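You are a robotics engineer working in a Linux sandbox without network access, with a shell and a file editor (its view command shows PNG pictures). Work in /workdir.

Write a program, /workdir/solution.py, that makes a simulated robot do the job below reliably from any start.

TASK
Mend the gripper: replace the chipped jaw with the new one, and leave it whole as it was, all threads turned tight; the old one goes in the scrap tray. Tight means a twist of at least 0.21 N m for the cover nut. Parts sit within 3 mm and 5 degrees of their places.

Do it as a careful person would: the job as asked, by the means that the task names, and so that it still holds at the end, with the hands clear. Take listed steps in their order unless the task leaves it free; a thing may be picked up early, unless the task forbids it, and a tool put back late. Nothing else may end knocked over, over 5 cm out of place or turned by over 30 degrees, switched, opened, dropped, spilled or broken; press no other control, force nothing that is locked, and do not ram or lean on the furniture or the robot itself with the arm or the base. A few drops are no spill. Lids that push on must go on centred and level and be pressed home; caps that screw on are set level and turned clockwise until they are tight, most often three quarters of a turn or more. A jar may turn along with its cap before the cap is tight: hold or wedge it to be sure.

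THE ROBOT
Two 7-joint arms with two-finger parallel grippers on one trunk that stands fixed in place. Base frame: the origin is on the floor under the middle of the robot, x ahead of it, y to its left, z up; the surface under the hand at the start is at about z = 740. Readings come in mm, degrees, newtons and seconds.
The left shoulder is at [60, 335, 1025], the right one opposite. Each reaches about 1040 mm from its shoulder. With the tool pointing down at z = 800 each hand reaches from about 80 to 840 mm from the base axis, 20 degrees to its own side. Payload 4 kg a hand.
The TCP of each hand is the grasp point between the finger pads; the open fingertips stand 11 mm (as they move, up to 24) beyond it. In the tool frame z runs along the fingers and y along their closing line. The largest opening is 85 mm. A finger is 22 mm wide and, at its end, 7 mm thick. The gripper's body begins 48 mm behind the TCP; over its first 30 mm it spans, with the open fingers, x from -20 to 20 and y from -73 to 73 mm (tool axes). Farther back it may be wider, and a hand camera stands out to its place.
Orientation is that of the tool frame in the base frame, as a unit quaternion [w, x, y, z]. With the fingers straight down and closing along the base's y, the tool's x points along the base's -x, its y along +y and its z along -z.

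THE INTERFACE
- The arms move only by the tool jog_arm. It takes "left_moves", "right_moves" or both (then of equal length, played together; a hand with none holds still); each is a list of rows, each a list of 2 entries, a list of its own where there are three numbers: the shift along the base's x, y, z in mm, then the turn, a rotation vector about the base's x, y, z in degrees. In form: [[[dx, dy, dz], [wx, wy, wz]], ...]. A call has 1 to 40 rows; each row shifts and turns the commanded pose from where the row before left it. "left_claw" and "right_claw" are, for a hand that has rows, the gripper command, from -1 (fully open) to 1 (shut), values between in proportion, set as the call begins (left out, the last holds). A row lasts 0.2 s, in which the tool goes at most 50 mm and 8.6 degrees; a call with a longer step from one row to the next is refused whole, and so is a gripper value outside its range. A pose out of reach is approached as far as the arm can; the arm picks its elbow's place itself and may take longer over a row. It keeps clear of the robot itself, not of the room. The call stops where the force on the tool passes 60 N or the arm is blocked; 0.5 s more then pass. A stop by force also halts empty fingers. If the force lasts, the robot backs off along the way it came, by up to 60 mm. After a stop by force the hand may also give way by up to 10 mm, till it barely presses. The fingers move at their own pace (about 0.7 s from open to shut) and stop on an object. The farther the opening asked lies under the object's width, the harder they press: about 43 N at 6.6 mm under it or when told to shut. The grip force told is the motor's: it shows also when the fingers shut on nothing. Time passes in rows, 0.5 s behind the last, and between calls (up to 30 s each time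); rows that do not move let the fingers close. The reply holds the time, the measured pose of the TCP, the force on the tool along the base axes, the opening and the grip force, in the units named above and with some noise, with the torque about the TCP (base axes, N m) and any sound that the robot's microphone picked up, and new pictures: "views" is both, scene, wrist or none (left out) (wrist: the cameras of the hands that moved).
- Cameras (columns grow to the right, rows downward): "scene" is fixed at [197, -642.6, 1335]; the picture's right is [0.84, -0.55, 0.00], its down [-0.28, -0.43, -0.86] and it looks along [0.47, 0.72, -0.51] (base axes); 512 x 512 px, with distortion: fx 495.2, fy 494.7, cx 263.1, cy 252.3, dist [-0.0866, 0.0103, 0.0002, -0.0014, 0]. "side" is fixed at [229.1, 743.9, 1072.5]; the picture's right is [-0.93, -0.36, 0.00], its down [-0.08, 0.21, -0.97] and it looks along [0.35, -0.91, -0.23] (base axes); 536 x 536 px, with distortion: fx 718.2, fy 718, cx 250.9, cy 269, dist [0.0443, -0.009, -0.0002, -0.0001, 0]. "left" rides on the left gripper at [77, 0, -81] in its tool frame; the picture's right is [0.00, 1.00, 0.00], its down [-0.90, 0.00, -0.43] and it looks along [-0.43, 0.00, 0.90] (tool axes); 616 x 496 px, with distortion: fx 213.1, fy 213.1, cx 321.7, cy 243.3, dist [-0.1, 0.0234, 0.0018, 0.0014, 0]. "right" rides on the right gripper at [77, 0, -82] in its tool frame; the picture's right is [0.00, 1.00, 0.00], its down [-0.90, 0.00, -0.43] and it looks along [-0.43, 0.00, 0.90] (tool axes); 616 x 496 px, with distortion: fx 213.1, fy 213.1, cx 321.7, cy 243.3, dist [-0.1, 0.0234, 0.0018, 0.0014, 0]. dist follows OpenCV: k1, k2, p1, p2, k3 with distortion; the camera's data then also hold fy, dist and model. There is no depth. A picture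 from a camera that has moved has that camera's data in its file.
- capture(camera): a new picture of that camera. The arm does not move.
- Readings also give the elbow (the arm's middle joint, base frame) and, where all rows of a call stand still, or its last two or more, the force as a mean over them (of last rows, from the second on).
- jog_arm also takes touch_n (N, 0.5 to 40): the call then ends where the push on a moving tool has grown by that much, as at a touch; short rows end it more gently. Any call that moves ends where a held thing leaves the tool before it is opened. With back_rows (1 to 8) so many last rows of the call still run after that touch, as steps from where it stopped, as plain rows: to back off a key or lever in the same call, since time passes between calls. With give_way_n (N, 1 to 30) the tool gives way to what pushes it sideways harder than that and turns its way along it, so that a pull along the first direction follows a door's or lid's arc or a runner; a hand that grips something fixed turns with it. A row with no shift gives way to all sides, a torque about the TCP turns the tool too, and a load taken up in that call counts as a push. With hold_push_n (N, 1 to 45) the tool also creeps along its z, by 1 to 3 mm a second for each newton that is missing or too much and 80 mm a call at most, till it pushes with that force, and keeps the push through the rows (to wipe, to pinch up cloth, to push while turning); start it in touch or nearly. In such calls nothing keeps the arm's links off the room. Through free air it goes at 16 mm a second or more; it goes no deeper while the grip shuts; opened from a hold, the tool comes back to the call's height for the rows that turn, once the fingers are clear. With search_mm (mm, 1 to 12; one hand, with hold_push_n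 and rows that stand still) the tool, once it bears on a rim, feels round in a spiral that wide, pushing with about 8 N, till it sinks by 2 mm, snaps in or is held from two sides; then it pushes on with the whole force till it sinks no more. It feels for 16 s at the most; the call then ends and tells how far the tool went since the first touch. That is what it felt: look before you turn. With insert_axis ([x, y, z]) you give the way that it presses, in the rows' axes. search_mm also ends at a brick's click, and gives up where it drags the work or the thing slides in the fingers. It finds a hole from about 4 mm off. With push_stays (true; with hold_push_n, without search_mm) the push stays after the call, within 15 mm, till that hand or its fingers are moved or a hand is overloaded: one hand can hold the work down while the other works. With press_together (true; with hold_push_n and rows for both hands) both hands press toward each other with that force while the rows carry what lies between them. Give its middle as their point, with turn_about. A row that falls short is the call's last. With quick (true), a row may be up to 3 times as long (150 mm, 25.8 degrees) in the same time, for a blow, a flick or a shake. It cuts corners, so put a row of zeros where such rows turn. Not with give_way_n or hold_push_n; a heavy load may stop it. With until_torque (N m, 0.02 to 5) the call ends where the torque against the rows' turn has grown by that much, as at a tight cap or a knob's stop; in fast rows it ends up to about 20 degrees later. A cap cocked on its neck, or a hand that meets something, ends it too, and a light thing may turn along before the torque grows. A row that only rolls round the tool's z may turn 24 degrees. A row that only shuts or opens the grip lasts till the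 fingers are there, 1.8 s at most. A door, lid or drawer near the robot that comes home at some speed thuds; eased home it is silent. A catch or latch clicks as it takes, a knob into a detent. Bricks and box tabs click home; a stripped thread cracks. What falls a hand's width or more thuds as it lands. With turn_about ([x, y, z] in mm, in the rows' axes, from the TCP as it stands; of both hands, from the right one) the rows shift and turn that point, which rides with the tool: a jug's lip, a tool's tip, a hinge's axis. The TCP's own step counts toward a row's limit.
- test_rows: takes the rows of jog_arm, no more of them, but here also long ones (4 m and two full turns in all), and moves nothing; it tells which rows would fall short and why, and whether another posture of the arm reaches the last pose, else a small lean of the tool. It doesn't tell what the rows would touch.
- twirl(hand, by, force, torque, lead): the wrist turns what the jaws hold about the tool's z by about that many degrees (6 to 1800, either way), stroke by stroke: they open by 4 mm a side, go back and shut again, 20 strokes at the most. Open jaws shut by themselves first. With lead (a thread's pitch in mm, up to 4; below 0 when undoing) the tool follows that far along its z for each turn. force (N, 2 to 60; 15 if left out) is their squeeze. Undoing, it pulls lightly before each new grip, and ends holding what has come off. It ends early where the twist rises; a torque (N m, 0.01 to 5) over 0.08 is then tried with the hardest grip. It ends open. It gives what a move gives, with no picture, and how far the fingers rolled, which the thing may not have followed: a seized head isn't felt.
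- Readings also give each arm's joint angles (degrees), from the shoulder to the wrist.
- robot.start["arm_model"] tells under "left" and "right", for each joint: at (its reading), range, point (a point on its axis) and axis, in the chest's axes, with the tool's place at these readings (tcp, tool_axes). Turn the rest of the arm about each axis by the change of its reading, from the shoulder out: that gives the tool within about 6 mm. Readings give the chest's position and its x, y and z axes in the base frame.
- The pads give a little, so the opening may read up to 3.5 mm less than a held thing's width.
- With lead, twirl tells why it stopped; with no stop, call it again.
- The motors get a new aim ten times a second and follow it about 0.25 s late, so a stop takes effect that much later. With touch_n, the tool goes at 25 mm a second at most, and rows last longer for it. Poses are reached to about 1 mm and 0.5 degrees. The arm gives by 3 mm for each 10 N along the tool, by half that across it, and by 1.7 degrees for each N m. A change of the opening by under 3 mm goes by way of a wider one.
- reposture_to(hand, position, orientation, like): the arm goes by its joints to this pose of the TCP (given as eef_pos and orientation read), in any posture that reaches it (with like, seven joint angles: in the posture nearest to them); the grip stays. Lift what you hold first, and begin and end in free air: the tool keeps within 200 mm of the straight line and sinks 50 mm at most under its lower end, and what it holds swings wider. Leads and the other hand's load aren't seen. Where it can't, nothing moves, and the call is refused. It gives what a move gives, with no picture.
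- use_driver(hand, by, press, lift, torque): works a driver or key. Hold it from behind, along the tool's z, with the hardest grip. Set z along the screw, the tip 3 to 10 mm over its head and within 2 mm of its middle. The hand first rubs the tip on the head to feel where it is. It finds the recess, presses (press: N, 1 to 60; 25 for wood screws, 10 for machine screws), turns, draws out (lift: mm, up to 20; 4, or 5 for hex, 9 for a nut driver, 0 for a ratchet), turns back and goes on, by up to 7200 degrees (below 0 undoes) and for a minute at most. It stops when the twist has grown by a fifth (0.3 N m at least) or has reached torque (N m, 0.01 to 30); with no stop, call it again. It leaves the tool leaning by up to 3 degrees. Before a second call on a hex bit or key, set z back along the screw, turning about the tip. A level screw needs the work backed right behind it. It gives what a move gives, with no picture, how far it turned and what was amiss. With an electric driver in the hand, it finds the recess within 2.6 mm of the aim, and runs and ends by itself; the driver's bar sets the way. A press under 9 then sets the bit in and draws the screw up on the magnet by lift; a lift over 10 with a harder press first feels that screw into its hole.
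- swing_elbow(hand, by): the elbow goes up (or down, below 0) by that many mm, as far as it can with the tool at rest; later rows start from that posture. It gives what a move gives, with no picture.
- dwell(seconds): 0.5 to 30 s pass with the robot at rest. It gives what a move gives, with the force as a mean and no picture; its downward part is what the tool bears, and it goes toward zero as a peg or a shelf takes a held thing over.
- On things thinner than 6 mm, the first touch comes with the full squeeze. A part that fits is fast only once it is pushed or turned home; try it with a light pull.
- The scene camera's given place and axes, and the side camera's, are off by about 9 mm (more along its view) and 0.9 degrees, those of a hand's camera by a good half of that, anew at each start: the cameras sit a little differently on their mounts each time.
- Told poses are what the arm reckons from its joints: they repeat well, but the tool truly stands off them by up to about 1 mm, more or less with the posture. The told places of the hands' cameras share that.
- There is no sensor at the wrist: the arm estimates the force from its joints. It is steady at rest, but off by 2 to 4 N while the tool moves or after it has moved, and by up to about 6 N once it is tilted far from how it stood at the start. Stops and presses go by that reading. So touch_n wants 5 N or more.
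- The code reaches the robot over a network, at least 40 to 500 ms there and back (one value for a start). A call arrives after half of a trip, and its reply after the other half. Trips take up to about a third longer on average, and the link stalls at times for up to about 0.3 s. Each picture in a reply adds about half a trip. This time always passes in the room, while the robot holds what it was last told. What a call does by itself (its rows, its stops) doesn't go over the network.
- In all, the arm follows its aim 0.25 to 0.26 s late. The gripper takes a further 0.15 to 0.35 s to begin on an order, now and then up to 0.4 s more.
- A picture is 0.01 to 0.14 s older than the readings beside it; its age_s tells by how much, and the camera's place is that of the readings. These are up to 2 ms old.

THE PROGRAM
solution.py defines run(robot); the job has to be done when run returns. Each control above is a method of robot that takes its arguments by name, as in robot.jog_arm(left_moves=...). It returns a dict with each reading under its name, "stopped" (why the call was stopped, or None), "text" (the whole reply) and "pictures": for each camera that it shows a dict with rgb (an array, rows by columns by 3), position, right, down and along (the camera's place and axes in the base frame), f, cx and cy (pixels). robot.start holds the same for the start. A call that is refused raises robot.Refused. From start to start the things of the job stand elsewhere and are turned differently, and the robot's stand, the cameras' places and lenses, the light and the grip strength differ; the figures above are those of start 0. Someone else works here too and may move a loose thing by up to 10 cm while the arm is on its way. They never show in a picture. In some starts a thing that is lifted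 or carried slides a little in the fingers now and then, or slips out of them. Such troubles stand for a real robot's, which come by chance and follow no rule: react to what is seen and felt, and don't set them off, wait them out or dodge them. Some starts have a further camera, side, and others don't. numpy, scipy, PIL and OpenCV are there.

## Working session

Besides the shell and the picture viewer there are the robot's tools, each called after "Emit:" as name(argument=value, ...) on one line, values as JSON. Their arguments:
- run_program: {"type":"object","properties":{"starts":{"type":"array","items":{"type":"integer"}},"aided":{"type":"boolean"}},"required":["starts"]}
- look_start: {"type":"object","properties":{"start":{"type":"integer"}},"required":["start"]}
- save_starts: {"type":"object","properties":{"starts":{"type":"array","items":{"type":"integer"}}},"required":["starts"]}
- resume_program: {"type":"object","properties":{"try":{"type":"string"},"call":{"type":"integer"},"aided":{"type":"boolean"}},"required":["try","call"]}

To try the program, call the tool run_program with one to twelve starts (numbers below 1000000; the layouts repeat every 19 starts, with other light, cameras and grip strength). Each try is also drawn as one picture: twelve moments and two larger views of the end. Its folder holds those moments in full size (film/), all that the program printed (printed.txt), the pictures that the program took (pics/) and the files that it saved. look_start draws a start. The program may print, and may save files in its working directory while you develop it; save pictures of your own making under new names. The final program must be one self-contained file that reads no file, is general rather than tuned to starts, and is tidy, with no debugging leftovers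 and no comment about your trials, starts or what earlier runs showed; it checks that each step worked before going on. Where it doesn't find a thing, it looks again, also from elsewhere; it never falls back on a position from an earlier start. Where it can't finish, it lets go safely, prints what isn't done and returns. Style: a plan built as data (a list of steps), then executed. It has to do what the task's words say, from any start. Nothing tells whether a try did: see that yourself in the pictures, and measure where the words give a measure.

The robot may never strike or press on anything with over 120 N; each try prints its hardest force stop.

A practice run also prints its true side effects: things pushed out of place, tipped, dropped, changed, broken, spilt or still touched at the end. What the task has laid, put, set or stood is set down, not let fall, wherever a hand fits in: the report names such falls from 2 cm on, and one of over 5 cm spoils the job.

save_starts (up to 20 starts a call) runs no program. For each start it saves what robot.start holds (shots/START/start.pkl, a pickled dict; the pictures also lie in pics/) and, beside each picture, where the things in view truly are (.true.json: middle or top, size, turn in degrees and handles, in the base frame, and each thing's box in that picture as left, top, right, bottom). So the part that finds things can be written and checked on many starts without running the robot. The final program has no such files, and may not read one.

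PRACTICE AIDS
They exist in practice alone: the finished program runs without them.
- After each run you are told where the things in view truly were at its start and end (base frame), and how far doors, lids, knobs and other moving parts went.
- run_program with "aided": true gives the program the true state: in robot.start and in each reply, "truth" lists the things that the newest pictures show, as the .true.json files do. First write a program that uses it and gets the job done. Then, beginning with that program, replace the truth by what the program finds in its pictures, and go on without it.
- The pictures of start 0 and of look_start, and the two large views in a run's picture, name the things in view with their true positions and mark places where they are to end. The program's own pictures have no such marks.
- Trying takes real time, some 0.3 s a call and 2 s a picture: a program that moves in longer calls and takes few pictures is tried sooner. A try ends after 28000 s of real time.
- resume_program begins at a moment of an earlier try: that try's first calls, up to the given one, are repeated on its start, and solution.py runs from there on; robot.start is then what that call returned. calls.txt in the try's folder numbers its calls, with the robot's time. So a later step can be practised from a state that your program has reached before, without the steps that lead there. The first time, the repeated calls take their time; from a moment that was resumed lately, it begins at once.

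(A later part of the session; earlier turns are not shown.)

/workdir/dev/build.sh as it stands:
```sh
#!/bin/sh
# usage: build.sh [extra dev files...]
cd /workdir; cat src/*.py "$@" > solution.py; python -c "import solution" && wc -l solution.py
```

```bash
cd /workdir && cat src/70_job.py
```

```text
# ---------------------------------------------------------------- handling the parts

RESTING_PLACE, PARKING_PLACE = (450, -300, 1050), (380, 500, 1100)
STANDOFF = 42           # from how far back the hand closes in on a part
THREAD_LENGTH, PITCH = 6.0, 1.0
STROKE = 230            # how far the wrist turns a nut in one go
STROKE_LEAD = PITCH * STROKE / 360
# N m. A nut is tight from 0.21 on; a little less is asked at each try, as weak fingers may slip first.
TIGHTENING_TORQUES = np.linspace(0.42, 0.31, 12)
Goal = namedtuple('Goal', 'pose place cost onward_grips', defaults=(0.0, ()))


class Fitter:
    """Moves the gripper's parts with the right hand."""

    def __init__(self, robot):
        self.arm, self.idle_arm = Arm(robot, 'right'), Arm(robot, 'left')
        self.bench = Bench(self.arm)
        self.troubles = Setback, robot.Refused
        self.tight, self.last_places, self.failed_grips = set(), {}, []
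        self.before_any_fall = {}

    # ------------------------------------------------ choosing a way

    def on_stud(self, name):
        """Tell whether a part is a nut that sits on its stud."""
        pose = self.bench.where[name]
        if THINGS[name].shape is NUT and lean(pose[:3, 2]) < 10:
            x, y, z = (pose - self.bench.seat(name))[:3, 3]
            return math.hypot(x, y) < 3 and abs(z) < THREAD_LENGTH + 2
        return False

    def is_at(self, name, place):
        thing, pose = THINGS[name], self.bench.where[name]
        if place == 'seat':
            gaps = [gap(pose, self.bench.seat(name) @ turn(z=angle)) for angle in thing.turns]
            return any(mm < 2.3 and degrees < 4 for mm, degrees in gaps)
        if place == 'tray':
            x, y, z = apply(inverse(self.bench.where['tray']) @ pose, thing.shape.corners).T
            return abs(x).max() < 74 and abs(y).max() < 59 and z.min() < 8
        return lean(pose[:3, 2]) < 1 and abs(pose[2, 3] - self.bench.z) < 1

    def seat_goals(self, name):
        thing = THINGS[name]
        rise = THREAD_LENGTH if thing.shape is NUT else 0
        play = -0.6 if thing.shape is JAW else 0
        return [Goal(self.bench.seat(name) @ shift(play, 0, rise) @ turn(z=angle), 'seat') for angle in thing.turns]

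    def goals(self, name, place, rests):
        """The goals that set a part down in the tray or on the bench in one of these ways."""
        bench = self.bench
        if place == 'tray':
            spots = [(math.hypot(x, y) / 20, apply(bench.where['tray'], (x, y, 4)))
                     for x in (-24, 0, 24) for y in (-12, 0, 12)]
        else:
            spots = bench.free_spots(name)
            spots = spots[:3] + spots[3::len(spots) // 8 + 1]
        turns = [turn(z=heading(bench.where[name]) + angle) for angle in ALL_ROUND]
        goals = []
        for (cost, spot), rest, turned in itertools.product(spots, rests, turns):
            pose = resting(THINGS[name].shape, turned @ rest.orientation, spot)
            onward_grips = rest.onward_grips if place == 'bench' else ()
            if onward_grips:
                cost += 2 * self.effort(pose @ [grip.pose for grip in onward_grips]).min()
            goals.append(Goal(pose, place, cost + lean(pose[:3, 2]) / 30, onward_grips))
        return [goal for goal in goals if np.isfinite(goal.cost)]

    def options(self, name, place):
        """Sets of grips and goals for a part: its place itself, then ever smaller steps toward standing it up."""
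        thing, pose, on_stud = THINGS[name], self.bench.where[name], self.on_stud(name)
        standing, lying = ([rest for rest in rests_of(name) if rest.regrips == count] for count in (0, 1))
        as_it_is = [self.nearest_rest(name)]
        if place == 'seat' and (on_stud or lean(pose[:3, 2]) < 1):
            yield TURNING_GRIPS if thing.shape is NUT else thing.grips, self.seat_goals(name)
        if place == 'tray':
            yield thing.grips, self.goals(name, 'tray', standing + lying + as_it_is)
        for rests in (standing, lying, as_it_is):
            yield TURNING_GRIPS if on_stud else thing.grips, self.goals(name, 'bench', rests)
        if not on_stud:
            yield rough_grips(thing.shape, pose), self.goals(name, 'bench', as_it_is)

    def nearest_rest(self, name):
        return max(rests_of(name), key=lambda rest: rest.orientation[2, :3] @ self.bench.where[name][2, :3])

    def choose_way(self, name, place):
        for grips, goals in self.options(name, place):
            for way in self.ways(name, grips, goals):
                return way
        raise Impasse(f'the hand finds no way to take the {name}')

    def effort(self, tools):
        """The arm's strain in each of some gripping poses; infinite if it can't close in on it from behind."""
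        return np.where(np.isfinite(self.arm.strain(tools @ shift(z=-STANDOFF))), self.arm.strain(tools), np.inf)

    def failures(self, tool):
        """How often a grip in about this pose has just failed."""
        return sum(np.less(gap(tool, failed), (12, 12)).all() for failed in self.failed_grips)

    def room_to_grip(self, pose, grip, *without):
        return min(self.bench.room(pose @ grip.pose @ shift(z=-back), grip.width + SLACK, *without)
                   for back in (0, 15, STANDOFF))

    def ways(self, name, grips, goals):
        """The pairs of a grip and a goal that the hand has room for and the arm can follow, the easiest first."""
        arm, pose = self.arm, self.bench.where[name]
        grips = [grip for grip in grips
                 if np.isfinite(self.effort(pose @ grip.pose)) and self.failures(pose @ grip.pose) < 3]
        if not (grips and goals):
            return

        @functools.cache
        def room_to_pick(i):
            return self.room_to_grip(pose, grips[i])

        @functools.cache
        def leads_on(j):
            there, onward_grips = goals[j].pose, goals[j].onward_grips
            return not onward_grips or any(self.effort(there @ grip.pose) < 8.5
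                                           and self.room_to_grip(there, grip, name) > 0.5 for grip in onward_grips)

        holds = np.array([grip.pose for grip in grips])
        costs = np.array([goal.cost + gap(pose, goal.pose)[1] / 90 + self.effort(goal.pose @ holds) for goal in goals])
        costs += self.effort(pose @ holds) + [grip.cost + 3 * self.failures(pose @ grip.pose) for grip in grips]
        hands = hand_corners(grips)
        over_bench = np.array([(hands @ goal.pose[2, :3]).min(1) + goal.pose[2, 3] - self.bench.z for goal in goals])
        for margin in (2.0, 0.3):
            fitting = np.isfinite(costs) & (over_bench > margin)
            pairs = ((grips[i], goals[j]) for j, i in np.argwhere(fitting)[np.argsort(costs[fitting])]
                     if room_to_pick(i) > margin and leads_on(j))
            pairs = ((grip, goal) for grip, goal in itertools.islice(pairs, 600)
                     if self.room_to_grip(goal.pose, grip, name) > 0.3)
            for grip, goal in itertools.islice(pairs, 40):
                start, end = pose @ grip.pose, goal.pose @ grip.pose
                top = max(start[2, 3], end[2, 3]) + (30 if THINGS[name].shape is NUT else 75)
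                if arm.can_follow([start @ shift(z=-STANDOFF), start, at_height(start, top), at_height(end, top), end]):
                    yield grip, goal

    # ------------------------------------------------ picking and placing

    def reach_for(self, name, grip):
        """Take a last look at a part, and bring the open fingers round it."""
        arm, bench, shape = self.arm, self.bench, THINGS[name].shape
        pose, others = bench.where[name], bench.others(name)
        bench.travel(pose @ grip.pose @ shift(z=-STANDOFF), grip.width + SLACK)
        view = arm.look()
        if lean(pose[:3, 2]) < 1:
            pose = fit_pose([view], shape, pose, others, leeway(2, 2, yaw=3))
        else:
            pose = fit_pose([view, view, *bench.views], shape, pose, others, leeway(2, 2, 1, 2, 2, 4))
        if likeness([view], shape, pose, others) < LIKE_ENOUGH / 2:
            raise Setback(f'the {name} is no longer where it was')
        bench.where[name] = pose
        arm.go(pose @ grip.pose @ shift(z=-STANDOFF + 10), pose @ grip.pose, step=5, touch_n=10)

    def close_on(self, name, grip):
        self.arm.set_opening(0)
        if not self.bench.holding() or abs(self.arm.opening - grip.width) > grip.tolerance:
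            raise Setback(f'the fingers did not get hold of the {name}')

    def pick(self, name, grip):
        """Grip a part, unscrew it if it is on its thread, and lift it clear."""
        arm, bench = self.arm, self.bench
        self.failed_grips.append(bench.where[name] @ grip.pose)
        self.reach_for(name, grip)
        if self.on_stud(name):
            self.unscrew(name)
            offset = ZERO
        else:
            self.close_on(name, grip)
            offset = (inverse(arm.pose) @ bench.where[name] @ grip.pose)[:3, 3] * (1, 0, 1)
        bench.held, bench.in_hand = name, shift(*offset) @ inverse(grip.pose)
        self.lift_clear()
        self.failed_grips.clear()

    def lift_clear(self):
        arm, bench = self.arm, self.bench
        bench.check_grip()
        arm.go(shift(z=self.way_out(bench.held, bench.where[bench.held], 14)) @ arm.aim, step=5, touch_n=20)
        bench.check_grip()

    def way_out(self, name, pose, margin):
        """How far a part must rise from a pose to be clear of everything by a margin."""
        shape, others = THINGS[name].shape, self.bench.others(name)
        rises = (rise for rise in range(14, 150, 2) if clearance(shape, shift(z=rise) @ pose, others) > margin)
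        return next(rises, 150)

    def check_hold(self, view):
        """Measure how the held part sits in the fingers. Tell whether it has slid down or swung."""
        bench, tool = self.bench, self.arm.pose
        bench.check_grip()
        shape, pose, others = THINGS[bench.held].shape, tool @ bench.in_hand, bench.others()
        evidence = Evidence(view, others)
        slid = np.array([shift(z=-drop) @ pose for drop in range(-4, 40, 2)])
        slid = slid[np.argsort(-evidence.scores(shape, slid))[:2]]
        swung = climb([evidence], shape, slid, leeway(z=2) + leeway(pitch=8, axes=tool), 60)[0]
        play = leeway(0.4, 0.4, 0.4, 0.2, 0.4, 0.3, axes=tool)
        fits = np.array([fit_pose([view], shape, guess, others, play) for guess in (pose, *slid, swung)])
        merits = evidence.scores(shape, fits).clip(0) * [likeness([view], shape, fit, others) for fit in fits]
        best = np.argmax(merits * (1.2, 1, 1, 1 / 1.2))
        if best:
            bench.in_hand = inverse(tool) @ fits[best]
        return best > 0

    def carry(self, pose):
        """Lift the held part as high as its way needs, and take it across and down to a pose or a touch."""
        arm, bench = self.arm, self.bench
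        start, end = bench.crossing(pose @ inverse(bench.in_hand), arm.opening)
        arm.go(start, step=15)
        if self.check_hold(arm.look()):
            start, end = bench.crossing(pose @ inverse(bench.in_hand), arm.opening)
        arm.go(start, end, step=30)
        bench.check_grip()
        goal = pose @ inverse(bench.in_hand)
        if end[2, 3] > goal[2, 3] + 1 and arm.feel(goal, 8, step=5):
            bench.check_grip()
            arm.go(shift(z=12) @ arm.aim, step=6)

    def put(self, name, goal, place):
        """Carry the held part to a goal, feel it down onto it and let go."""
        arm, bench = self.arm, self.bench
        onto_stud = THINGS[name].shape is NUT and place == 'seat'
        hover = shift(z=self.way_out(name, goal, 5))
        self.carry(hover @ goal)
        for _ in range(4):
            view = arm.look()
            self.check_hold(view)
            if place in ('seat', 'tray'):
                goal = bench.realign('housing' if place == 'seat' else 'tray', view) @ goal
            over_it = hover @ goal @ inverse(bench.in_hand)
            arm.go(*bench.crossing(over_it, arm.opening) if gap(arm.aim, over_it)[0] > 8 else [], over_it, step=10)
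            if self.lower(name, goal, snug=place == 'seat') and (not onto_stud or self.start_thread(name)):
                return self.tighten(name) if onto_stud else self.let_go()
            arm.go(at_height(arm.aim, over_it[2, 3]), step=5, touch_n=20)
        raise (Impasse if place == 'seat' else Setback)(f'the {name} does not go down into its place')

    def lower(self, name, goal, snug):
        """Lower the held part until it bears, feeling for the way in if the fit is snug. Tell if it is down."""
        arm, bench = self.arm, self.bench

        def height():
            bench.check_grip()
            return lowest(THINGS[name].shape, bench.where[name]) - lowest(THINGS[name].shape, goal)

        bench.check_grip()
        arm.feel(shift(z=-6) @ goal @ inverse(bench.in_hand), 6)
        before = math.inf
        while snug and 1.5 < height() < before - 2:
            before = height()
            arm.jog([arm.aim] * 3, hold_push_n=10, search_mm=3, insert_axis=[0, 0, -1])
        if height() > 7:
            self.check_hold(arm.look())
        return height() < (7 if snug else 14)

    def let_go(self):
        arm, bench = self.arm, self.bench
        bench.held = None
        if bench.holding():
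            arm.set_opening(arm.opening + SLACK)
        arm.jog(arm.path([arm.aim @ shift(z=-STANDOFF)], 12))

    def set_aside(self, name):
        """Put the held part on a free spot of the bench, standing or as it hangs."""
        hold = inverse(self.bench.in_hand)
        goals = self.goals(name, 'bench', [rests_of(name)[0], self.nearest_rest(name)])
        costs = [goal.cost + self.arm.strain(goal.pose @ hold) for goal in goals]
        if not np.isfinite(costs).any():
            raise Setback(f'there is no free spot for the {name}')
        self.lift_clear()
        self.put(name, goals[np.argmin(costs)].pose, 'bench')

    def free_hand(self):
        """After a setback: set what is still held aside, or else down where it is, and back away."""
        arm, bench, name = self.arm, self.bench, self.bench.held
        if name and bench.holding():
            with contextlib.suppress(*self.troubles):
                return self.set_aside(name)
        if name and bench.holding():
            arm.feel(at_height(arm.aim, bench.z), 6)
            bench.where[name] = arm.pose @ bench.in_hand
        elif name:
            self.before_any_fall = self.before_any_fall or dict(bench.where)
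            # It fell somewhere between where it was last felt and where it was missed.
            bench.where[name] = placed(bench.where[name], (bench.where[name] + arm.pose @ bench.in_hand)[:3, 3] / 2)
        self.let_go()

    # ------------------------------------------------ the nuts

    def is_on_thread(self):
        """Pull lightly at the nut in the fingers."""
        start = self.arm.pose
        self.arm.feel(shift(z=5) @ self.arm.aim, 8, step=2)
        return self.arm.pose[2, 3] - start[2, 3] < 2.5

    def nut_rise(self, name):
        return np.clip((self.bench.where[name] - self.bench.seat(name))[2, 3], 0, THREAD_LENGTH)

    def reach_round_nut(self, name, rise, spin):
        """Open the fingers, turn the wrist back and bring them round a nut that is so far up its thread."""
        arm, bench = self.arm, self.bench
        bench.where[name] = shift(z=rise) @ bench.seat(name)
        if bench.holding():
            arm.set_opening(NUT_WIDTH + SLACK)
        if arm.roll(arm.spin - spin, lift=11, opening=NUT_WIDTH + SLACK):
            raise Setback('the wrist could not turn back')
        arm.go(arm.pointing((bench.where[name] @ TURNING_GRIPS[0].pose)[:3, 3], 0, spin), step=6)

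    def unscrew(self, name):
        """Turn a nut anticlockwise, stroke by stroke, until it comes off in the fingers."""
        self.tight.discard(name)
        for rise in self.nut_rise(name) + STROKE_LEAD * np.arange(16):
            self.reach_round_nut(name, min(rise, THREAD_LENGTH), -STROKE / 2)
            self.close_on(name, TURNING_GRIPS[0])
            self.arm.roll(-STROKE, rise=2)
            if not self.is_on_thread():
                return
        raise Impasse(f'the {name} does not come off its stud')

    def start_thread(self, name):
        """Give the held nut its first turn on the stud. Tell whether the thread has caught."""
        angle = self.arm.spin + STROKE / 2
        self.arm.roll(angle, until_torque=0.35)
        self.bench.where[name] = shift(z=THREAD_LENGTH - PITCH * angle / 360) @ self.bench.seat(name)
        return self.is_on_thread()

    def tighten(self, name):
        """Run a nut down its thread, stroke by stroke, and twist it tight."""
        arm, bench = self.arm, self.bench
        bench.held = None
        for rise in np.arange(self.nut_rise(name), -STROKE_LEAD, -STROKE_LEAD):
            self.reach_round_nut(name, max(rise, 0), STROKE / 2)
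            self.close_on(name, TURNING_GRIPS[0])
            if arm.roll(STROKE, rise=-STROKE_LEAD, until_torque=0.35) and rise < STROKE_LEAD:
                break
        # Starting from here, the opening fingers stay clear of the cover's boss.
        spin = (heading(bench.where['housing']) + 45 - arm.bearing(bench.middle(name))) % 180 - 90
        for torque in TIGHTENING_TORQUES:
            self.reach_round_nut(name, 0, spin)
            if 'torque asked for' in arm.twirl(by=90, force=40, torque=float(torque), lead=PITCH):
                self.tight.add(name)
                return self.let_go()
        raise Setback(f'the {name} is not tight yet')

    # ------------------------------------------------ the steps: each tells whether it finds its work done

    def park_idle_arm(self):
        self.idle_arm.go(self.idle_arm.pointing(PARKING_PLACE, 0, np.clip(self.idle_arm.spin, -130, 130)))
        return True

    def straighten_arm(self):
        if not self.arm.is_bent_backward():
            return True
        self.arm.reposture(self.arm.pointing(RESTING_PLACE, 0, 0))
        return False

    def survey(self):
        self.bench.find_gripper()
        return True

    def bring(self, name, place):
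        """Look whether a part is at a place. If it is not, take it there, or at least stand it up."""
        bench = self.bench
        if place == 'tray':
            bench.locate('tray')
        bench.locate(name, *self.last_places.get(name, ()))
        needs_turning = THINGS[name].shape is NUT and place == 'seat' and name not in self.tight
        if self.is_at(name, place) and not needs_turning:
            return True
        grip, goal = self.choose_way(name, place)
        self.last_places[name] = bench.where[name], goal.pose
        if needs_turning and self.on_stud(name):
            self.reach_for(name, grip)
            self.tighten(name)
        else:
            self.pick(name, grip)
            self.put(name, goal.pose, goal.place)
        return False

    def inspect(self, *names):
        bench = self.bench
        bench.views = bench.look_round(bench.seat('cover')[:3, 3], (-90, 0, 90), 170)
        for name in names:
            seat = bench.seat(name)
            if not bench.recognise(name, [seat], LIKE_ENOUGH) or gap(bench.where[name], seat)[0] > 5:
                raise Impasse(f'the {name} is out of its place')
        return True

    def put_back_tray(self):
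        """Look whether a falling part has knocked the tray aside. If so, slide it back by its wall."""
        if not self.before_any_fall:
            return True
        arm, bench = self.arm, self.bench
        places = [self.before_any_fall['tray'] @ turn(z=angle) for angle in (0, 180)]
        bench.locate('tray', places[0])
        place = min(places, key=lambda pose: gap(bench.where['tray'], pose)[1])
        if np.less(gap(bench.where['tray'], place), (38, 22)).all():
            return True
        bench.locate('chipped jaw')
        for grip, _ in self.ways('tray', TRAY_GRIPS, [Goal(place, 'bench')]):
            self.failed_grips.append(bench.where['tray'] @ grip.pose)
            self.reach_for('tray', grip)
            arm.set_opening(0)
            arm.feel(place @ grip.pose, 15, step=4)
            arm.set_opening(grip.width + SLACK)
            self.let_go()
            return False
        raise Impasse('the hand finds no way to take the tray')

    def withdraw(self):
        self.bench.travel(self.arm.pointing(RESTING_PLACE, 0, 0), 85)
        return True

    def carry_out(self, step):
        """Repeat a step's action until it finds its work done; tell whether it did."""
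        patience = PATIENCE
        while patience > 0:
            try:
                if step.action(self, *step.arguments):
                    return True
                patience -= 1
            except self.troubles as trouble:
                print(f'Setback: {trouble}.')
                patience -= PATIENCE / 2 if isinstance(trouble, Impasse) else 1
                self.free_hand()
        return False


# ---------------------------------------------------------------- the plan

PATIENCE = 16           # how often a step is tried
FALLBACKS = 2           # how often the work may go back to an earlier step, where a step fails
Step = namedtuple('Step', 'title action arguments fall_back', defaults=((), None))
OPEN_UP = Step('lift off the cover', Fitter.bring, ('cover', 'bench'))
PLAN = [
    Step('move the left hand out of the way', Fitter.park_idle_arm),
    Step('bring the right arm into a posture to work in', Fitter.straighten_arm),
    Step('find the gripper, the new jaw and the scrap tray', Fitter.survey),
    Step('unscrew the first cover nut', Fitter.bring, ('first nut', 'bench')),
    Step('unscrew the second cover nut', Fitter.bring, ('second nut', 'bench')),
    OPEN_UP,
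    Step('take out the drive wedge', Fitter.bring, ('wedge', 'bench')),
    Step('put the chipped jaw in the scrap tray', Fitter.bring, ('chipped jaw', 'tray')),
    Step('see that the good jaw is in its place', Fitter.bring, ('good jaw', 'seat')),
    Step('set in the new jaw', Fitter.bring, ('new jaw', 'seat'), OPEN_UP),
    Step('put back the drive wedge', Fitter.bring, ('wedge', 'seat'), OPEN_UP),
    Step('put back the cover', Fitter.bring, ('cover', 'seat'), OPEN_UP),
    Step('see that both jaws stand out of the cover', Fitter.inspect, ('good jaw', 'new jaw'), OPEN_UP),
    Step('screw the second cover nut tight', Fitter.bring, ('second nut', 'seat')),
    Step('screw the first cover nut tight', Fitter.bring, ('first nut', 'seat')),
    Step('see that the scrap tray is in its place', Fitter.put_back_tray),
    Step('see that the chipped jaw is still in the tray', Fitter.bring, ('chipped jaw', 'tray')),
    Step('take the hand away', Fitter.withdraw),
]


def run(robot):
    fitter, steps, fallbacks = Fitter(robot), PLAN, FALLBACKS
    while steps:
        if fitter.carry_out(steps[0]):
            steps = steps[1:]
        elif steps[0].fall_back and fallbacks:
            steps, fallbacks = PLAN[PLAN.index(steps[0].fall_back):], fallbacks - 1
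        else:
            fitter.carry_out(PLAN[-1])
            print('Not done:', '; '.join(step.title for step in steps[:-1] or steps))
            return
    print('The gripper is mended.')
```

```bash
cd /workdir && ls runs/029_start1023 runs/029_start1023/film; cat runs/029_start1023/printed.txt | tail -20; echo; tail -25 runs/029_start1022/printed.txt
```

```text
runs/029_start1023:
calls.txt
film
film.png
log.pkl
log.txt
notes.pkl
pics
printed.txt
solution.py

runs/029_start1023/film:
00_0s.png
01_58s.png
02_110s.png
03_153s.png
04_248s.png
05_344s.png
06_536s.png
07_749s.png
08_929s.png
09_1090s.png
10_1350s.png
11_1512s.png
Setback: the arm stopped on its way (stopped in row 13 (right hand): the held thing left the tool; the command
Setback: the arm stopped on its way (stopped in row 13 (right hand): the held thing left the tool; the command
Setback: the wedge slipped out of the fingers.
Setback: the second nut slipped out of the fingers.
Setback: the second nut slipped out of the fingers.
The gripper is mended.

Setback: the second nut slipped out of the fingers.
Setback: the cover slipped out of the fingers.
Setback: the fingers did not get hold of the cover.
Setback: the fingers did not get hold of the cover.
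Setback: the fingers did not get hold of the cover.
Setback: the fingers did not get hold of the cover.
Setback: the fingers did not get hold of the cover.
Setback: the fingers did not get hold of the cover.
Setback: the fingers did not get hold of the cover.
Setback: the fingers did not get hold of the cover.
Setback: the fingers did not get hold of the cover.
Setback: the fingers did not get hold of the cover.
Setback: the fingers did not get hold of the cover.
Setback: the fingers did not get hold of the cover.
Setback: the fingers did not get hold of the cover.
Setback: the fingers did not get hold of the cover.
Setback: the fingers did not get hold of the cover.
Not done: lift off the cover; take out the drive wedge; put the chipped jaw in the scrap tray; see that the good jaw is 
```

View /workdir/runs/029_start1023/film.png

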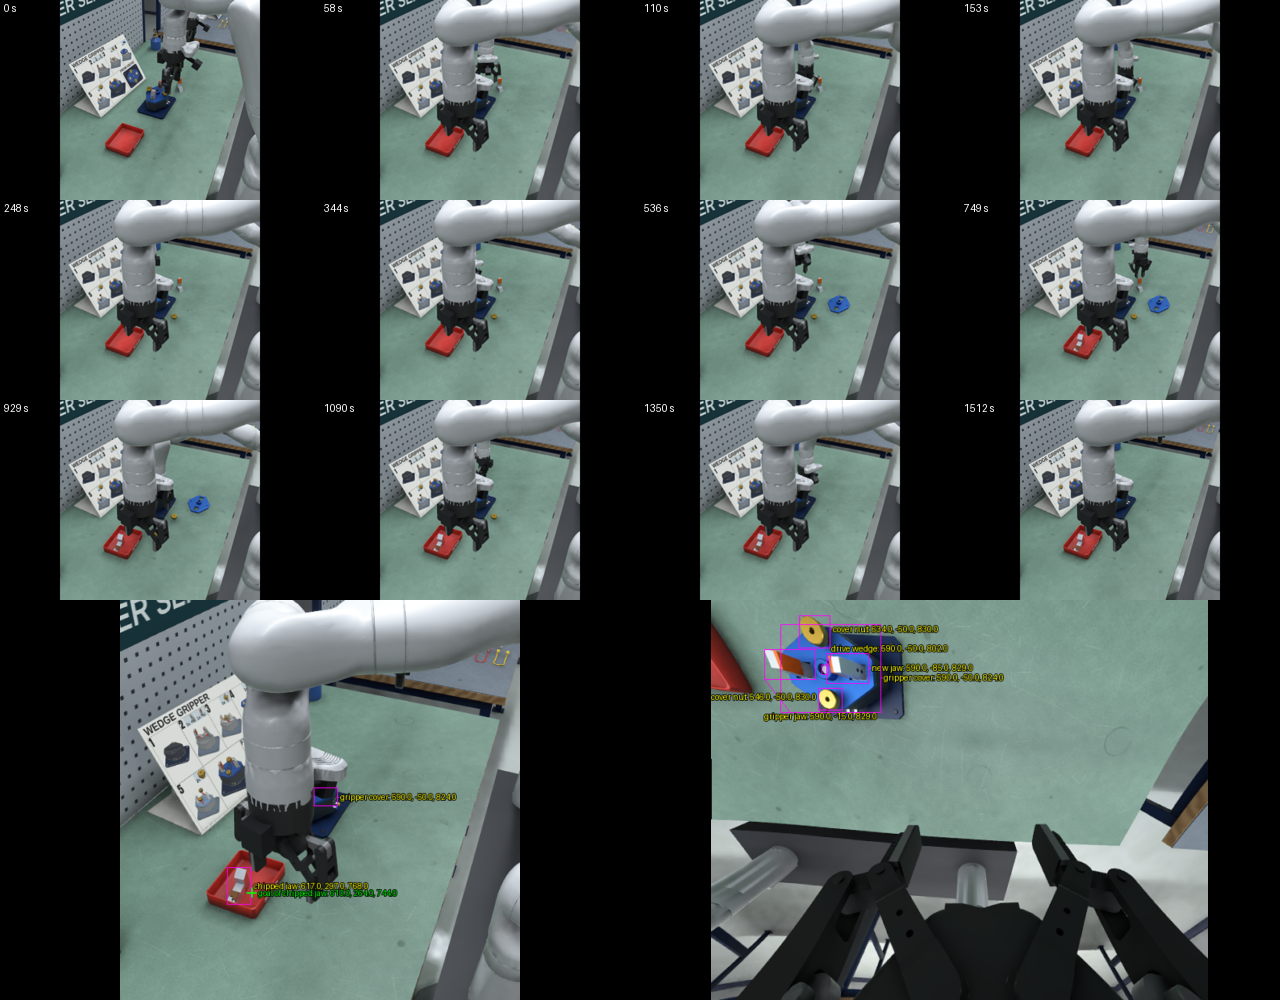

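View /workdir/runs/029_start1022/film.png

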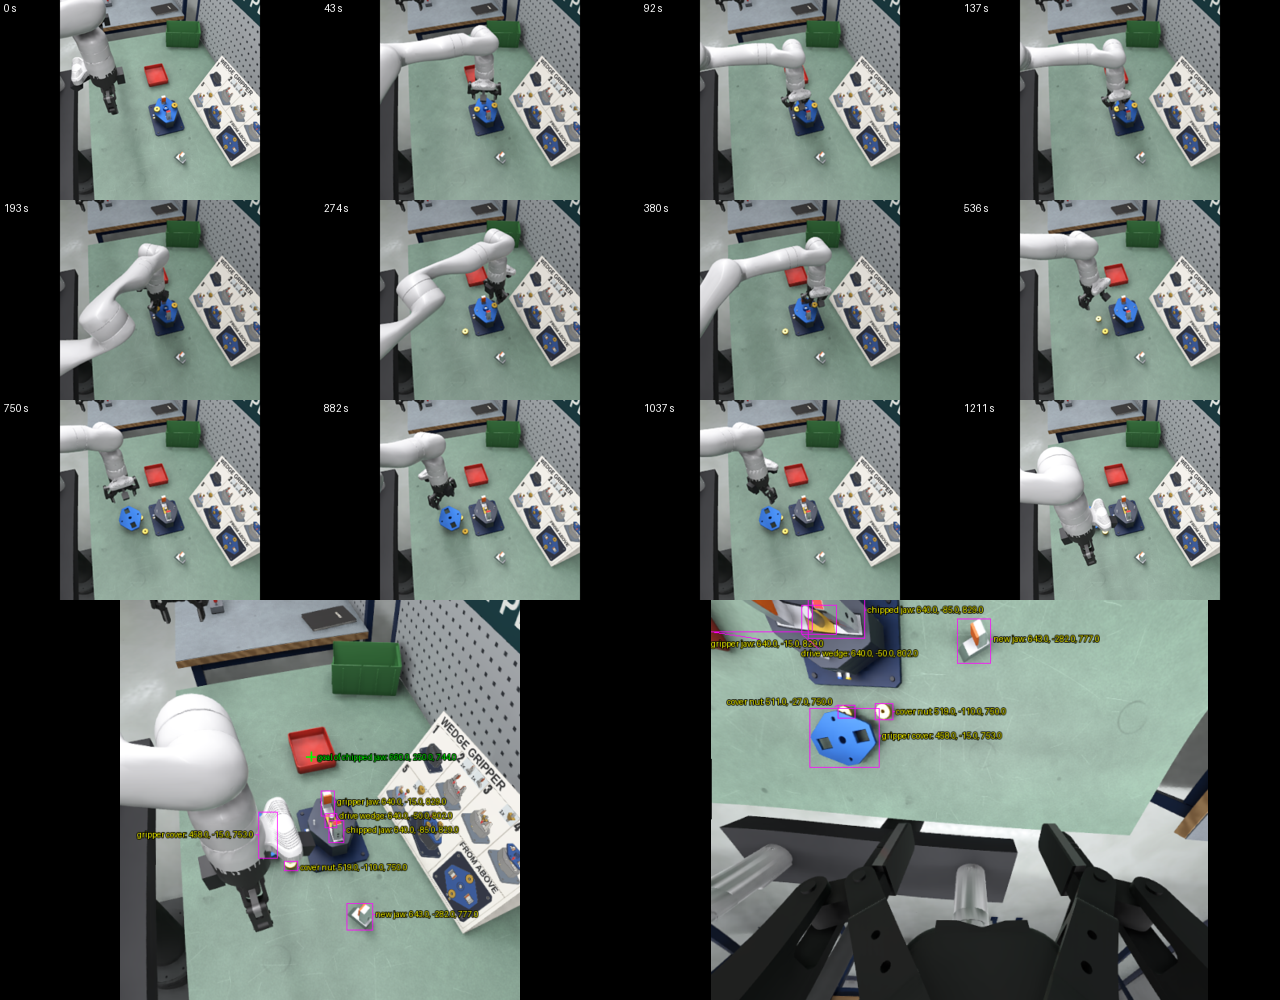

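```bash
cd /workdir && dev/build.sh && cmp solution.py dev/final_v3.py && wc -l solution.py && awk 'length>120' solution.py | wc -l && grep -nE "truth|pickle|open\(|DEBUG|trace|\.save|imwrite" solution.py; python -c "import ast;ast.parse(open('solution.py').read())" && python -m pyflakes solution.py 2>&1 | head
```

```text
1688 solution.py
1688 solution.py
0
python3.13: No module named pyflakes
```

Emit:
run_program(starts=[140,141,142,143,144,145,146,147,148,149,150,151])

```text
start 140: the program ran to its end; ended at 1295 s after 524 calls; force stops 0; side effects: none; picture: runs/030_start140/film.png
truly, at the start (base frame, mm): gripper jaw middle [590.0, -165.0, 829.0], turned 90.0 degrees; new jaw middle [379.0, -314.0, 777.0], turned 108.0 degrees; gripper cover middle [590.0, -200.0, 824.0], turned -90.0 degrees; cover nut middle [546.0, -200.0, 830.0], turned -90.0 degrees; cover nut middle [634.0, -200.0, 830.0], turned -90.0 degrees; chipped jaw middle [590.0, -235.0, 829.0], turned -90.0 degrees; scrap top [610.0, 100.0, 744.0], turned -90.0 degrees; scrap tray middle [610.0, 100.0, 757.0], turned -90.0 degrees
truly, at the end (base frame, mm): gripper jaw middle [590.0, -165.0, 829.0], turned 90.0 degrees; new jaw middle [590.0, -236.0, 829.0], turned -90.0 degrees; drive wedge middle [590.0, -200.0, 802.0], turned -90.0 degrees; gripper cover middle [589.0, -200.0, 824.0], turned -90.0 degrees; cover nut middle [546.0, -200.0, 830.0], turned -78.0 degrees; cover nut middle [634.0, -200.0, 830.0], turned -106.0 degrees; chipped jaw middle [597.0, 103.0, 781.0], turned -90.0 degrees; scrap top [610.0, 100.0, 744.0], turned -90.0 degrees
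Setback: the second nut is no longer where it was.
The gripper is mended.

start 141: the program ran to its end; ended at 1364 s after 502 calls; force stops 0; side effects: none; picture: runs/030_start141/film.png
truly, at the start (base frame, mm): gripper jaw middle [590.0, -15.0, 829.0], turned 90.0 degrees; new jaw middle [410.0, -67.0, 777.0], turned -50.0 degrees; gripper cover middle [590.0, -50.0, 824.0], turned -90.0 degrees; cover nut middle [546.0, -50.0, 830.0], turned -90.0 degrees; cover nut middle [634.0, -50.0, 830.0], turned -90.0 degrees; chipped jaw middle [590.0, -85.0, 829.0], turned -90.0 degrees; scrap top [610.0, 250.0, 744.0], turned -90.0 degrees; scrap tray middle [610.0, 250.0, 757.0], turned -90.0 degrees; leaflet middle [857.0, -180.0, 873.0], turned -82.0 degrees
truly, at the end (base frame, mm): gripper jaw middle [590.0, -15.0, 829.0], turned 90.0 degrees; new jaw middle [590.0, -85.0, 829.0], turned -90.0 degrees; drive wedge middle [590.0, -50.0, 802.0], turned -90.0 degrees; gripper cover middle [590.0, -50.0, 824.0], turned -90.0 degrees; cover nut middle [546.0, -50.0, 830.0], turned -98.0 degrees; cover nut middle [634.0, -50.0, 830.0], turned -104.0 degrees; chipped jaw middle [598.0, 227.0, 781.0], turned -119.0 degrees; scrap top [610.0, 250.0, 744.0], turned -90.0 degrees
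Setback: the cover slipped out of the fingers.
The gripper is mended.

start 142: the program ran to its end; ended at 1287 s after 519 calls; force stops 0; side effects: none; picture: runs/030_start142/film.png
truly, at the start (base frame, mm): gripper jaw middle [590.0, -115.0, 829.0], turned 90.0 degrees; new jaw middle [625.0, -392.0, 777.0], turned -9.0 degrees; gripper cover middle [590.0, -150.0, 824.0], turned -90.0 degrees; cover nut middle [546.0, -150.0, 830.0], turned -90.0 degrees; cover nut middle [634.0, -150.0, 830.0], turned -90.0 degrees; chipped jaw middle [590.0, -185.0, 829.0], turned -90.0 degrees; scrap top [610.0, 150.0, 744.0], turned -90.0 degrees; scrap tray middle [610.0, 150.0, 757.0], turned -90.0 degrees
truly, at the end (base frame, mm): gripper jaw middle [590.0, -115.0, 829.0], turned 90.0 degrees; new jaw middle [590.0, -186.0, 829.0], turned -90.0 degrees; drive wedge middle [590.0, -150.0, 802.0], turned -90.0 degrees; gripper cover middle [591.0, -150.0, 824.0], turned -90.0 degrees; cover nut middle [546.0, -150.0, 830.0], turned -97.0 degrees; cover nut middle [634.0, -150.0, 830.0], turned -146.0 degrees; chipped jaw middle [611.0, 149.0, 781.0], turned -120.0 degrees; scrap top [610.0, 150.0, 744.0], turned -90.0 degrees; leaflet middle [821.0, -205.0, 873.0], turned -91.0 degrees
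Setback: the fingers did not get hold of the second nut.
The gripper is mended.

start 143: the program ran to its end; ended at 1216 s after 526 calls; force stops 0; side effects: none; picture: runs/030_start143/film.png
truly, at the start (base frame, mm): gripper jaw middle [590.0, -65.0, 829.0], turned 90.0 degrees; new jaw middle [595.0, -343.0, 777.0], turned 87.0 degrees; drive wedge middle [590.0, -100.0, 802.0], turned -90.0 degrees; gripper cover middle [590.0, -100.0, 824.0], turned -90.0 degrees; cover nut middle [546.0, -100.0, 830.0], turned -90.0 degrees; cover nut middle [634.0, -100.0, 830.0], turned -90.0 degrees; chipped jaw middle [590.0, -135.0, 829.0], turned -90.0 degrees; scrap top [610.0, 200.0, 744.0], turned -90.0 degrees; scrap tray middle [610.0, 200.0, 757.0], turned -90.0 degrees
truly, at the end (base frame, mm): gripper jaw middle [590.0, -65.0, 829.0], turned 90.0 degrees; new jaw middle [590.0, -136.0, 829.0], turned -90.0 degrees; drive wedge middle [590.0, -100.0, 802.0], turned -90.0 degrees; gripper cover middle [590.0, -99.0, 824.0], turned -90.0 degrees; cover nut middle [546.0, -100.0, 830.0], turned -104.0 degrees; cover nut middle [634.0, -100.0, 830.0], turned -104.0 degrees; chipped jaw middle [598.0, 175.0, 781.0], turned -120.0 degrees; scrap top [610.0, 200.0, 744.0], turned -90.0 degrees
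Setback: the second nut slipped out of the fingers.
The gripper is mended.

start 144: the program ran to its end; ended at 1387 s after 526 calls; force stops 0; side effects: none; picture: runs/030_start144/film.png
truly, at the start (base frame, mm): gripper jaw middle [640.0, -165.0, 829.0], turned 90.0 degrees; new jaw middle [577.0, -412.0, 777.0], turned 138.0 degrees; gripper cover middle [640.0, -200.0, 824.0], turned -90.0 degrees; cover nut middle [596.0, -200.0, 830.0], turned -90.0 degrees; cover nut middle [684.0, -200.0, 830.0], turned -90.0 degrees; chipped jaw middle [640.0, -235.0, 829.0], turned -90.0 degrees; scrap top [660.0, 100.0, 744.0], turned -90.0 degrees; scrap tray middle [660.0, 100.0, 757.0], turned -90.0 degrees
truly, at the end (base frame, mm): gripper jaw middle [640.0, -165.0, 829.0], turned 90.0 degrees; new jaw middle [640.0, -235.0, 829.0], turned -90.0 degrees; drive wedge middle [640.0, -200.0, 802.0], turned -89.0 degrees; gripper cover middle [640.0, -200.0, 824.0], turned -90.0 degrees; cover nut middle [596.0, -200.0, 830.0], turned -114.0 degrees; cover nut middle [684.0, -200.0, 830.0], turned -110.0 degrees; chipped jaw middle [660.0, 99.0, 781.0], turned -149.0 degrees; scrap top [660.0, 100.0, 744.0], turned -90.0 degrees
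The gripper is mended.

start 145: the program ran to its end; ended at 1389 s after 517 calls; force stops 0; side effects: none; picture: runs/030_start145/film.png
truly, at the start (base frame, mm): gripper jaw middle [590.0, -65.0, 829.0], turned 90.0 degrees; new jaw middle [725.0, -26.0, 777.0], turned 96.0 degrees; gripper cover middle [590.0, -100.0, 824.0], turned -90.0 degrees; cover nut middle [546.0, -100.0, 830.0], turned -90.0 degrees; cover nut middle [634.0, -100.0, 830.0], turned -90.0 degrees; chipped jaw middle [590.0, -135.0, 829.0], turned -90.0 degrees; scrap top [610.0, 200.0, 744.0], turned -90.0 degrees; scrap tray middle [610.0, 200.0, 757.0], turned -90.0 degrees
truly, at the end (base frame, mm): gripper jaw middle [590.0, -65.0, 829.0], turned 90.0 degrees; new jaw middle [590.0, -135.0, 829.0], turned -90.0 degrees; drive wedge middle [590.0, -100.0, 802.0], turned -90.0 degrees; gripper cover middle [590.0, -100.0, 824.0], turned -90.0 degrees; cover nut middle [546.0, -100.0, 830.0], turned -89.0 degrees; cover nut middle [634.0, -100.0, 830.0], turned -98.0 degrees; chipped jaw middle [598.0, 175.0, 781.0], turned -120.0 degrees; scrap top [610.0, 200.0, 744.0], turned -90.0 degrees
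Setback: the first nut is no longer where it was.
The gripper is mended.

start 146: the program ran to its end; ended at 1205 s after 503 calls; force stops 0; side effects: none; picture: runs/030_start146/film.png
truly, at the start (base frame, mm): gripper jaw middle [590.0, -15.0, 829.0], turned 90.0 degrees; new jaw middle [489.0, -208.0, 777.0], turned 10.0 degrees; gripper cover middle [590.0, -50.0, 824.0], turned -90.0 degrees; cover nut middle [546.0, -50.0, 830.0], turned -90.0 degrees; cover nut middle [634.0, -50.0, 830.0], turned -90.0 degrees; chipped jaw middle [590.0, -85.0, 829.0], turned -90.0 degrees; scrap top [610.0, 250.0, 744.0], turned -90.0 degrees; scrap tray middle [610.0, 250.0, 757.0], turned -90.0 degrees
truly, at the end (base frame, mm): gripper jaw middle [590.0, -15.0, 829.0], turned 90.0 degrees; new jaw middle [590.0, -84.0, 829.0], turned -90.0 degrees; drive wedge middle [590.0, -50.0, 802.0], turned -90.0 degrees; gripper cover middle [589.0, -49.0, 824.0], turned -90.0 degrees; cover nut middle [546.0, -50.0, 830.0], turned -101.0 degrees; cover nut middle [634.0, -50.0, 830.0], turned -101.0 degrees; chipped jaw middle [599.0, 226.0, 781.0], turned -120.0 degrees; scrap top [610.0, 250.0, 744.0], turned -90.0 degrees
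The gripper is mended.

start 147: the program ran to its end; ended at 1222 s after 517 calls; force stops 0; side effects: none; picture: runs/030_start147/film.png
truly, at the start (base frame, mm): gripper jaw middle [590.0, -165.0, 829.0], turned 90.0 degrees; new jaw middle [626.0, -405.0, 777.0], turned -29.0 degrees; drive wedge middle [590.0, -200.0, 802.0], turned -90.0 degrees; gripper cover middle [590.0, -200.0, 824.0], turned -90.0 degrees; cover nut middle [546.0, -200.0, 830.0], turned -90.0 degrees; cover nut middle [634.0, -200.0, 830.0], turned -90.0 degrees; chipped jaw middle [590.0, -235.0, 829.0], turned -90.0 degrees; scrap top [610.0, 100.0, 744.0], turned -90.0 degrees; scrap tray middle [610.0, 100.0, 757.0], turned -90.0 degrees
truly, at the end (base frame, mm): gripper jaw middle [590.0, -165.0, 829.0], turned 90.0 degrees; new jaw middle [590.0, -235.0, 829.0], turned -91.0 degrees; drive wedge middle [590.0, -200.0, 802.0], turned -90.0 degrees; gripper cover middle [589.0, -200.0, 824.0], turned -90.0 degrees; cover nut middle [546.0, -200.0, 830.0], turned -79.0 degrees; cover nut middle [634.0, -200.0, 830.0], turned -110.0 degrees; chipped jaw middle [597.0, 98.0, 781.0], turned -91.0 degrees; scrap top [610.0, 100.0, 744.0], turned -90.0 degrees
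Setback: the arm stopped on its way (stopped in row 8 (right hand): the held thing left the tool; the commanded pose is now the measured one).
The gripper is mended.

start 148: the program ran to its end; ended at 1338 s after 502 calls; force stops 0; side effects: none; picture: runs/030_start148/film.png
truly, at the start (base frame, mm): gripper jaw middle [640.0, -15.0, 829.0], turned 90.0 degrees; new jaw middle [643.0, -282.0, 777.0], turned -57.0 degrees; gripper cover middle [640.0, -50.0, 824.0], turned -90.0 degrees; cover nut middle [596.0, -50.0, 830.0], turned -90.0 degrees; cover nut middle [684.0, -50.0, 830.0], turned -90.0 degrees; chipped jaw middle [640.0, -85.0, 829.0], turned -90.0 degrees; scrap top [660.0, 250.0, 744.0], turned -90.0 degrees; scrap tray middle [660.0, 250.0, 757.0], turned -90.0 degrees
truly, at the end (base frame, mm): gripper jaw middle [640.0, -15.0, 829.0], turned 90.0 degrees; new jaw middle [640.0, -85.0, 829.0], turned -90.0 degrees; drive wedge middle [640.0, -50.0, 802.0], turned -90.0 degrees; gripper cover middle [639.0, -50.0, 824.0], turned -90.0 degrees; cover nut middle [596.0, -50.0, 830.0], turned -90.0 degrees; cover nut middle [684.0, -50.0, 830.0], turned -121.0 degrees; chipped jaw middle [648.0, 249.0, 781.0], turned -120.0 degrees; scrap top [660.0, 250.0, 744.0], turned -90.0 degrees
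The gripper is mended.

start 149: the program ran to its end; ended at 1197 s after 503 calls; force stops 0; side effects: none; picture: runs/030_start149/film.png
truly, at the start (base frame, mm): gripper jaw middle [590.0, -15.0, 829.0], turned 90.0 degrees; new jaw middle [533.0, -239.0, 777.0], turned -45.0 degrees; gripper cover middle [590.0, -50.0, 824.0], turned -90.0 degrees; cover nut middle [546.0, -50.0, 830.0], turned -90.0 degrees; cover nut middle [634.0, -50.0, 830.0], turned -90.0 degrees; chipped jaw middle [590.0, -85.0, 829.0], turned -90.0 degrees; scrap top [610.0, 250.0, 744.0], turned -90.0 degrees; scrap tray middle [610.0, 250.0, 757.0], turned -90.0 degrees
truly, at the end (base frame, mm): gripper jaw middle [590.0, -15.0, 829.0], turned 90.0 degrees; new jaw middle [590.0, -85.0, 829.0], turned -90.0 degrees; drive wedge middle [590.0, -50.0, 802.0], turned -90.0 degrees; gripper cover middle [591.0, -50.0, 824.0], turned -90.0 degrees; cover nut middle [546.0, -50.0, 830.0], turned -115.0 degrees; cover nut middle [634.0, -50.0, 830.0], turned -103.0 degrees; chipped jaw middle [598.0, 227.0, 781.0], turned -120.0 degrees; scrap top [610.0, 250.0, 744.0], turned -90.0 degrees
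The gripper is mended.

start 150: the program ran to its end; ended at 1184 s after 502 calls; force stops 0; side effects: none; picture: runs/030_start150/film.png
truly, at the start (base frame, mm): gripper jaw middle [590.0, -15.0, 829.0], turned 90.0 degrees; new jaw middle [546.0, 93.0, 777.0], turned 50.0 degrees; gripper cover middle [590.0, -50.0, 824.0], turned -90.0 degrees; cover nut middle [546.0, -50.0, 830.0], turned -90.0 degrees; cover nut middle [634.0, -50.0, 830.0], turned -90.0 degrees; chipped jaw middle [590.0, -85.0, 829.0], turned -90.0 degrees; scrap top [610.0, 250.0, 744.0], turned -90.0 degrees; scrap tray middle [610.0, 250.0, 757.0], turned -90.0 degrees
truly, at the end (base frame, mm): gripper jaw middle [590.0, -15.0, 829.0], turned 90.0 degrees; new jaw middle [590.0, -86.0, 829.0], turned -90.0 degrees; drive wedge middle [590.0, -50.0, 802.0], turned -90.0 degrees; gripper cover middle [590.0, -49.0, 824.0], turned -90.0 degrees; cover nut middle [546.0, -50.0, 830.0], turned -105.0 degrees; cover nut middle [634.0, -50.0, 830.0], turned -82.0 degrees; chipped jaw middle [599.0, 225.0, 781.0], turned -120.0 degrees; scrap top [610.0, 250.0, 744.0], turned -90.0 degrees
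The gripper is mended.

start 151: the program ran to its end; ended at 1154 s after 508 calls; force stops 0; side effects: none; picture: runs/030_start151/film.png
truly, at the start (base frame, mm): gripper jaw middle [590.0, -65.0, 829.0], turned 90.0 degrees; new jaw middle [426.0, -308.0, 777.0], turned -110.0 degrees; drive wedge middle [590.0, -100.0, 802.0], turned -90.0 degrees; gripper cover middle [590.0, -100.0, 824.0], turned -90.0 degrees; cover nut middle [546.0, -100.0, 830.0], turned -90.0 degrees; cover nut middle [634.0, -100.0, 830.0], turned -90.0 degrees; chipped jaw middle [590.0, -135.0, 829.0], turned -90.0 degrees; scrap top [610.0, 200.0, 744.0], turned -90.0 degrees; scrap tray middle [610.0, 200.0, 757.0], turned -90.0 degrees
truly, at the end (base frame, mm): gripper jaw middle [590.0, -65.0, 829.0], turned 90.0 degrees; new jaw middle [590.0, -134.0, 829.0], turned -90.0 degrees; drive wedge middle [590.0, -100.0, 802.0], turned -90.0 degrees; gripper cover middle [590.0, -100.0, 824.0], turned -90.0 degrees; cover nut middle [546.0, -100.0, 830.0], turned -106.0 degrees; cover nut middle [634.0, -100.0, 830.0], turned 141.0 degrees; chipped jaw middle [599.0, 176.0, 781.0], turned -119.0 degrees; scrap top [610.0, 200.0, 744.0], turned -90.0 degrees
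The gripper is mended.
```

```bash
cd /workdir; for d in runs/030_*; do echo "== $d: $(grep -c twirl $d/calls.txt) twirls"; grep twirl $d/calls.txt | cut -c1-200; done; ls runs/030_start140; python - <<'E'
from PIL import Image
import glob
ims=[Image.open(f) for f in sorted(glob.glob('runs/030_*/film.png'))]
W=Image.new('RGB',(4*420,3*340))
for i,im in enumerate(ims):
    w,h=im.size
    W.paste(im.crop((w//2+60,600,w-60,h)).resize((420,340)),((i%4)*420,(i//4)*340))
W.save('my/ends030.png')
E
```

```text
== runs/030_start140: 2 twirls
432 1067.0 s twirl
510 1255.8 s twirl
== runs/030_start141: 2 twirls
406 1096.5 s twirl
484 1309.2 s twirl
== runs/030_start142: 2 twirls
427 1059.5 s twirl
505 1248.1 s twirl
== runs/030_start143: 3 twirls
427 980.9 s twirl
505 1154.0 s twirl
508 1169.3 s twirl
== runs/030_start144: 2 twirls
422 1111.3 s twirl
512 1344.6 s twirl
== runs/030_start145: 2 twirls
405 1076.3 s twirl
503 1345.0 s twirl
== runs/030_start146: 4 twirls
410 948.8 s twirl
413 969.3 s twirl
416 985.4 s twirl
489 1166.8 s twirl
== runs/030_start147: 2 twirls
421 993.0 s twirl
499 1175.3 s twirl
== runs/030_start148: 2 twirls
410 1086.7 s twirl
488 1294.9 s twirl
== runs/030_start149: 2 twirls
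411 972.0 s twirl
489 1158.5 s twirl
== runs/030_start150: 2 twirls
410 966.1 s twirl
488 1146.4 s twirl
== runs/030_start151: 2 twirls
416 938.5 s twirl
494 1117.8 s twirl
calls.txt
film
film.png
pics
printed.txt
solution.py
```

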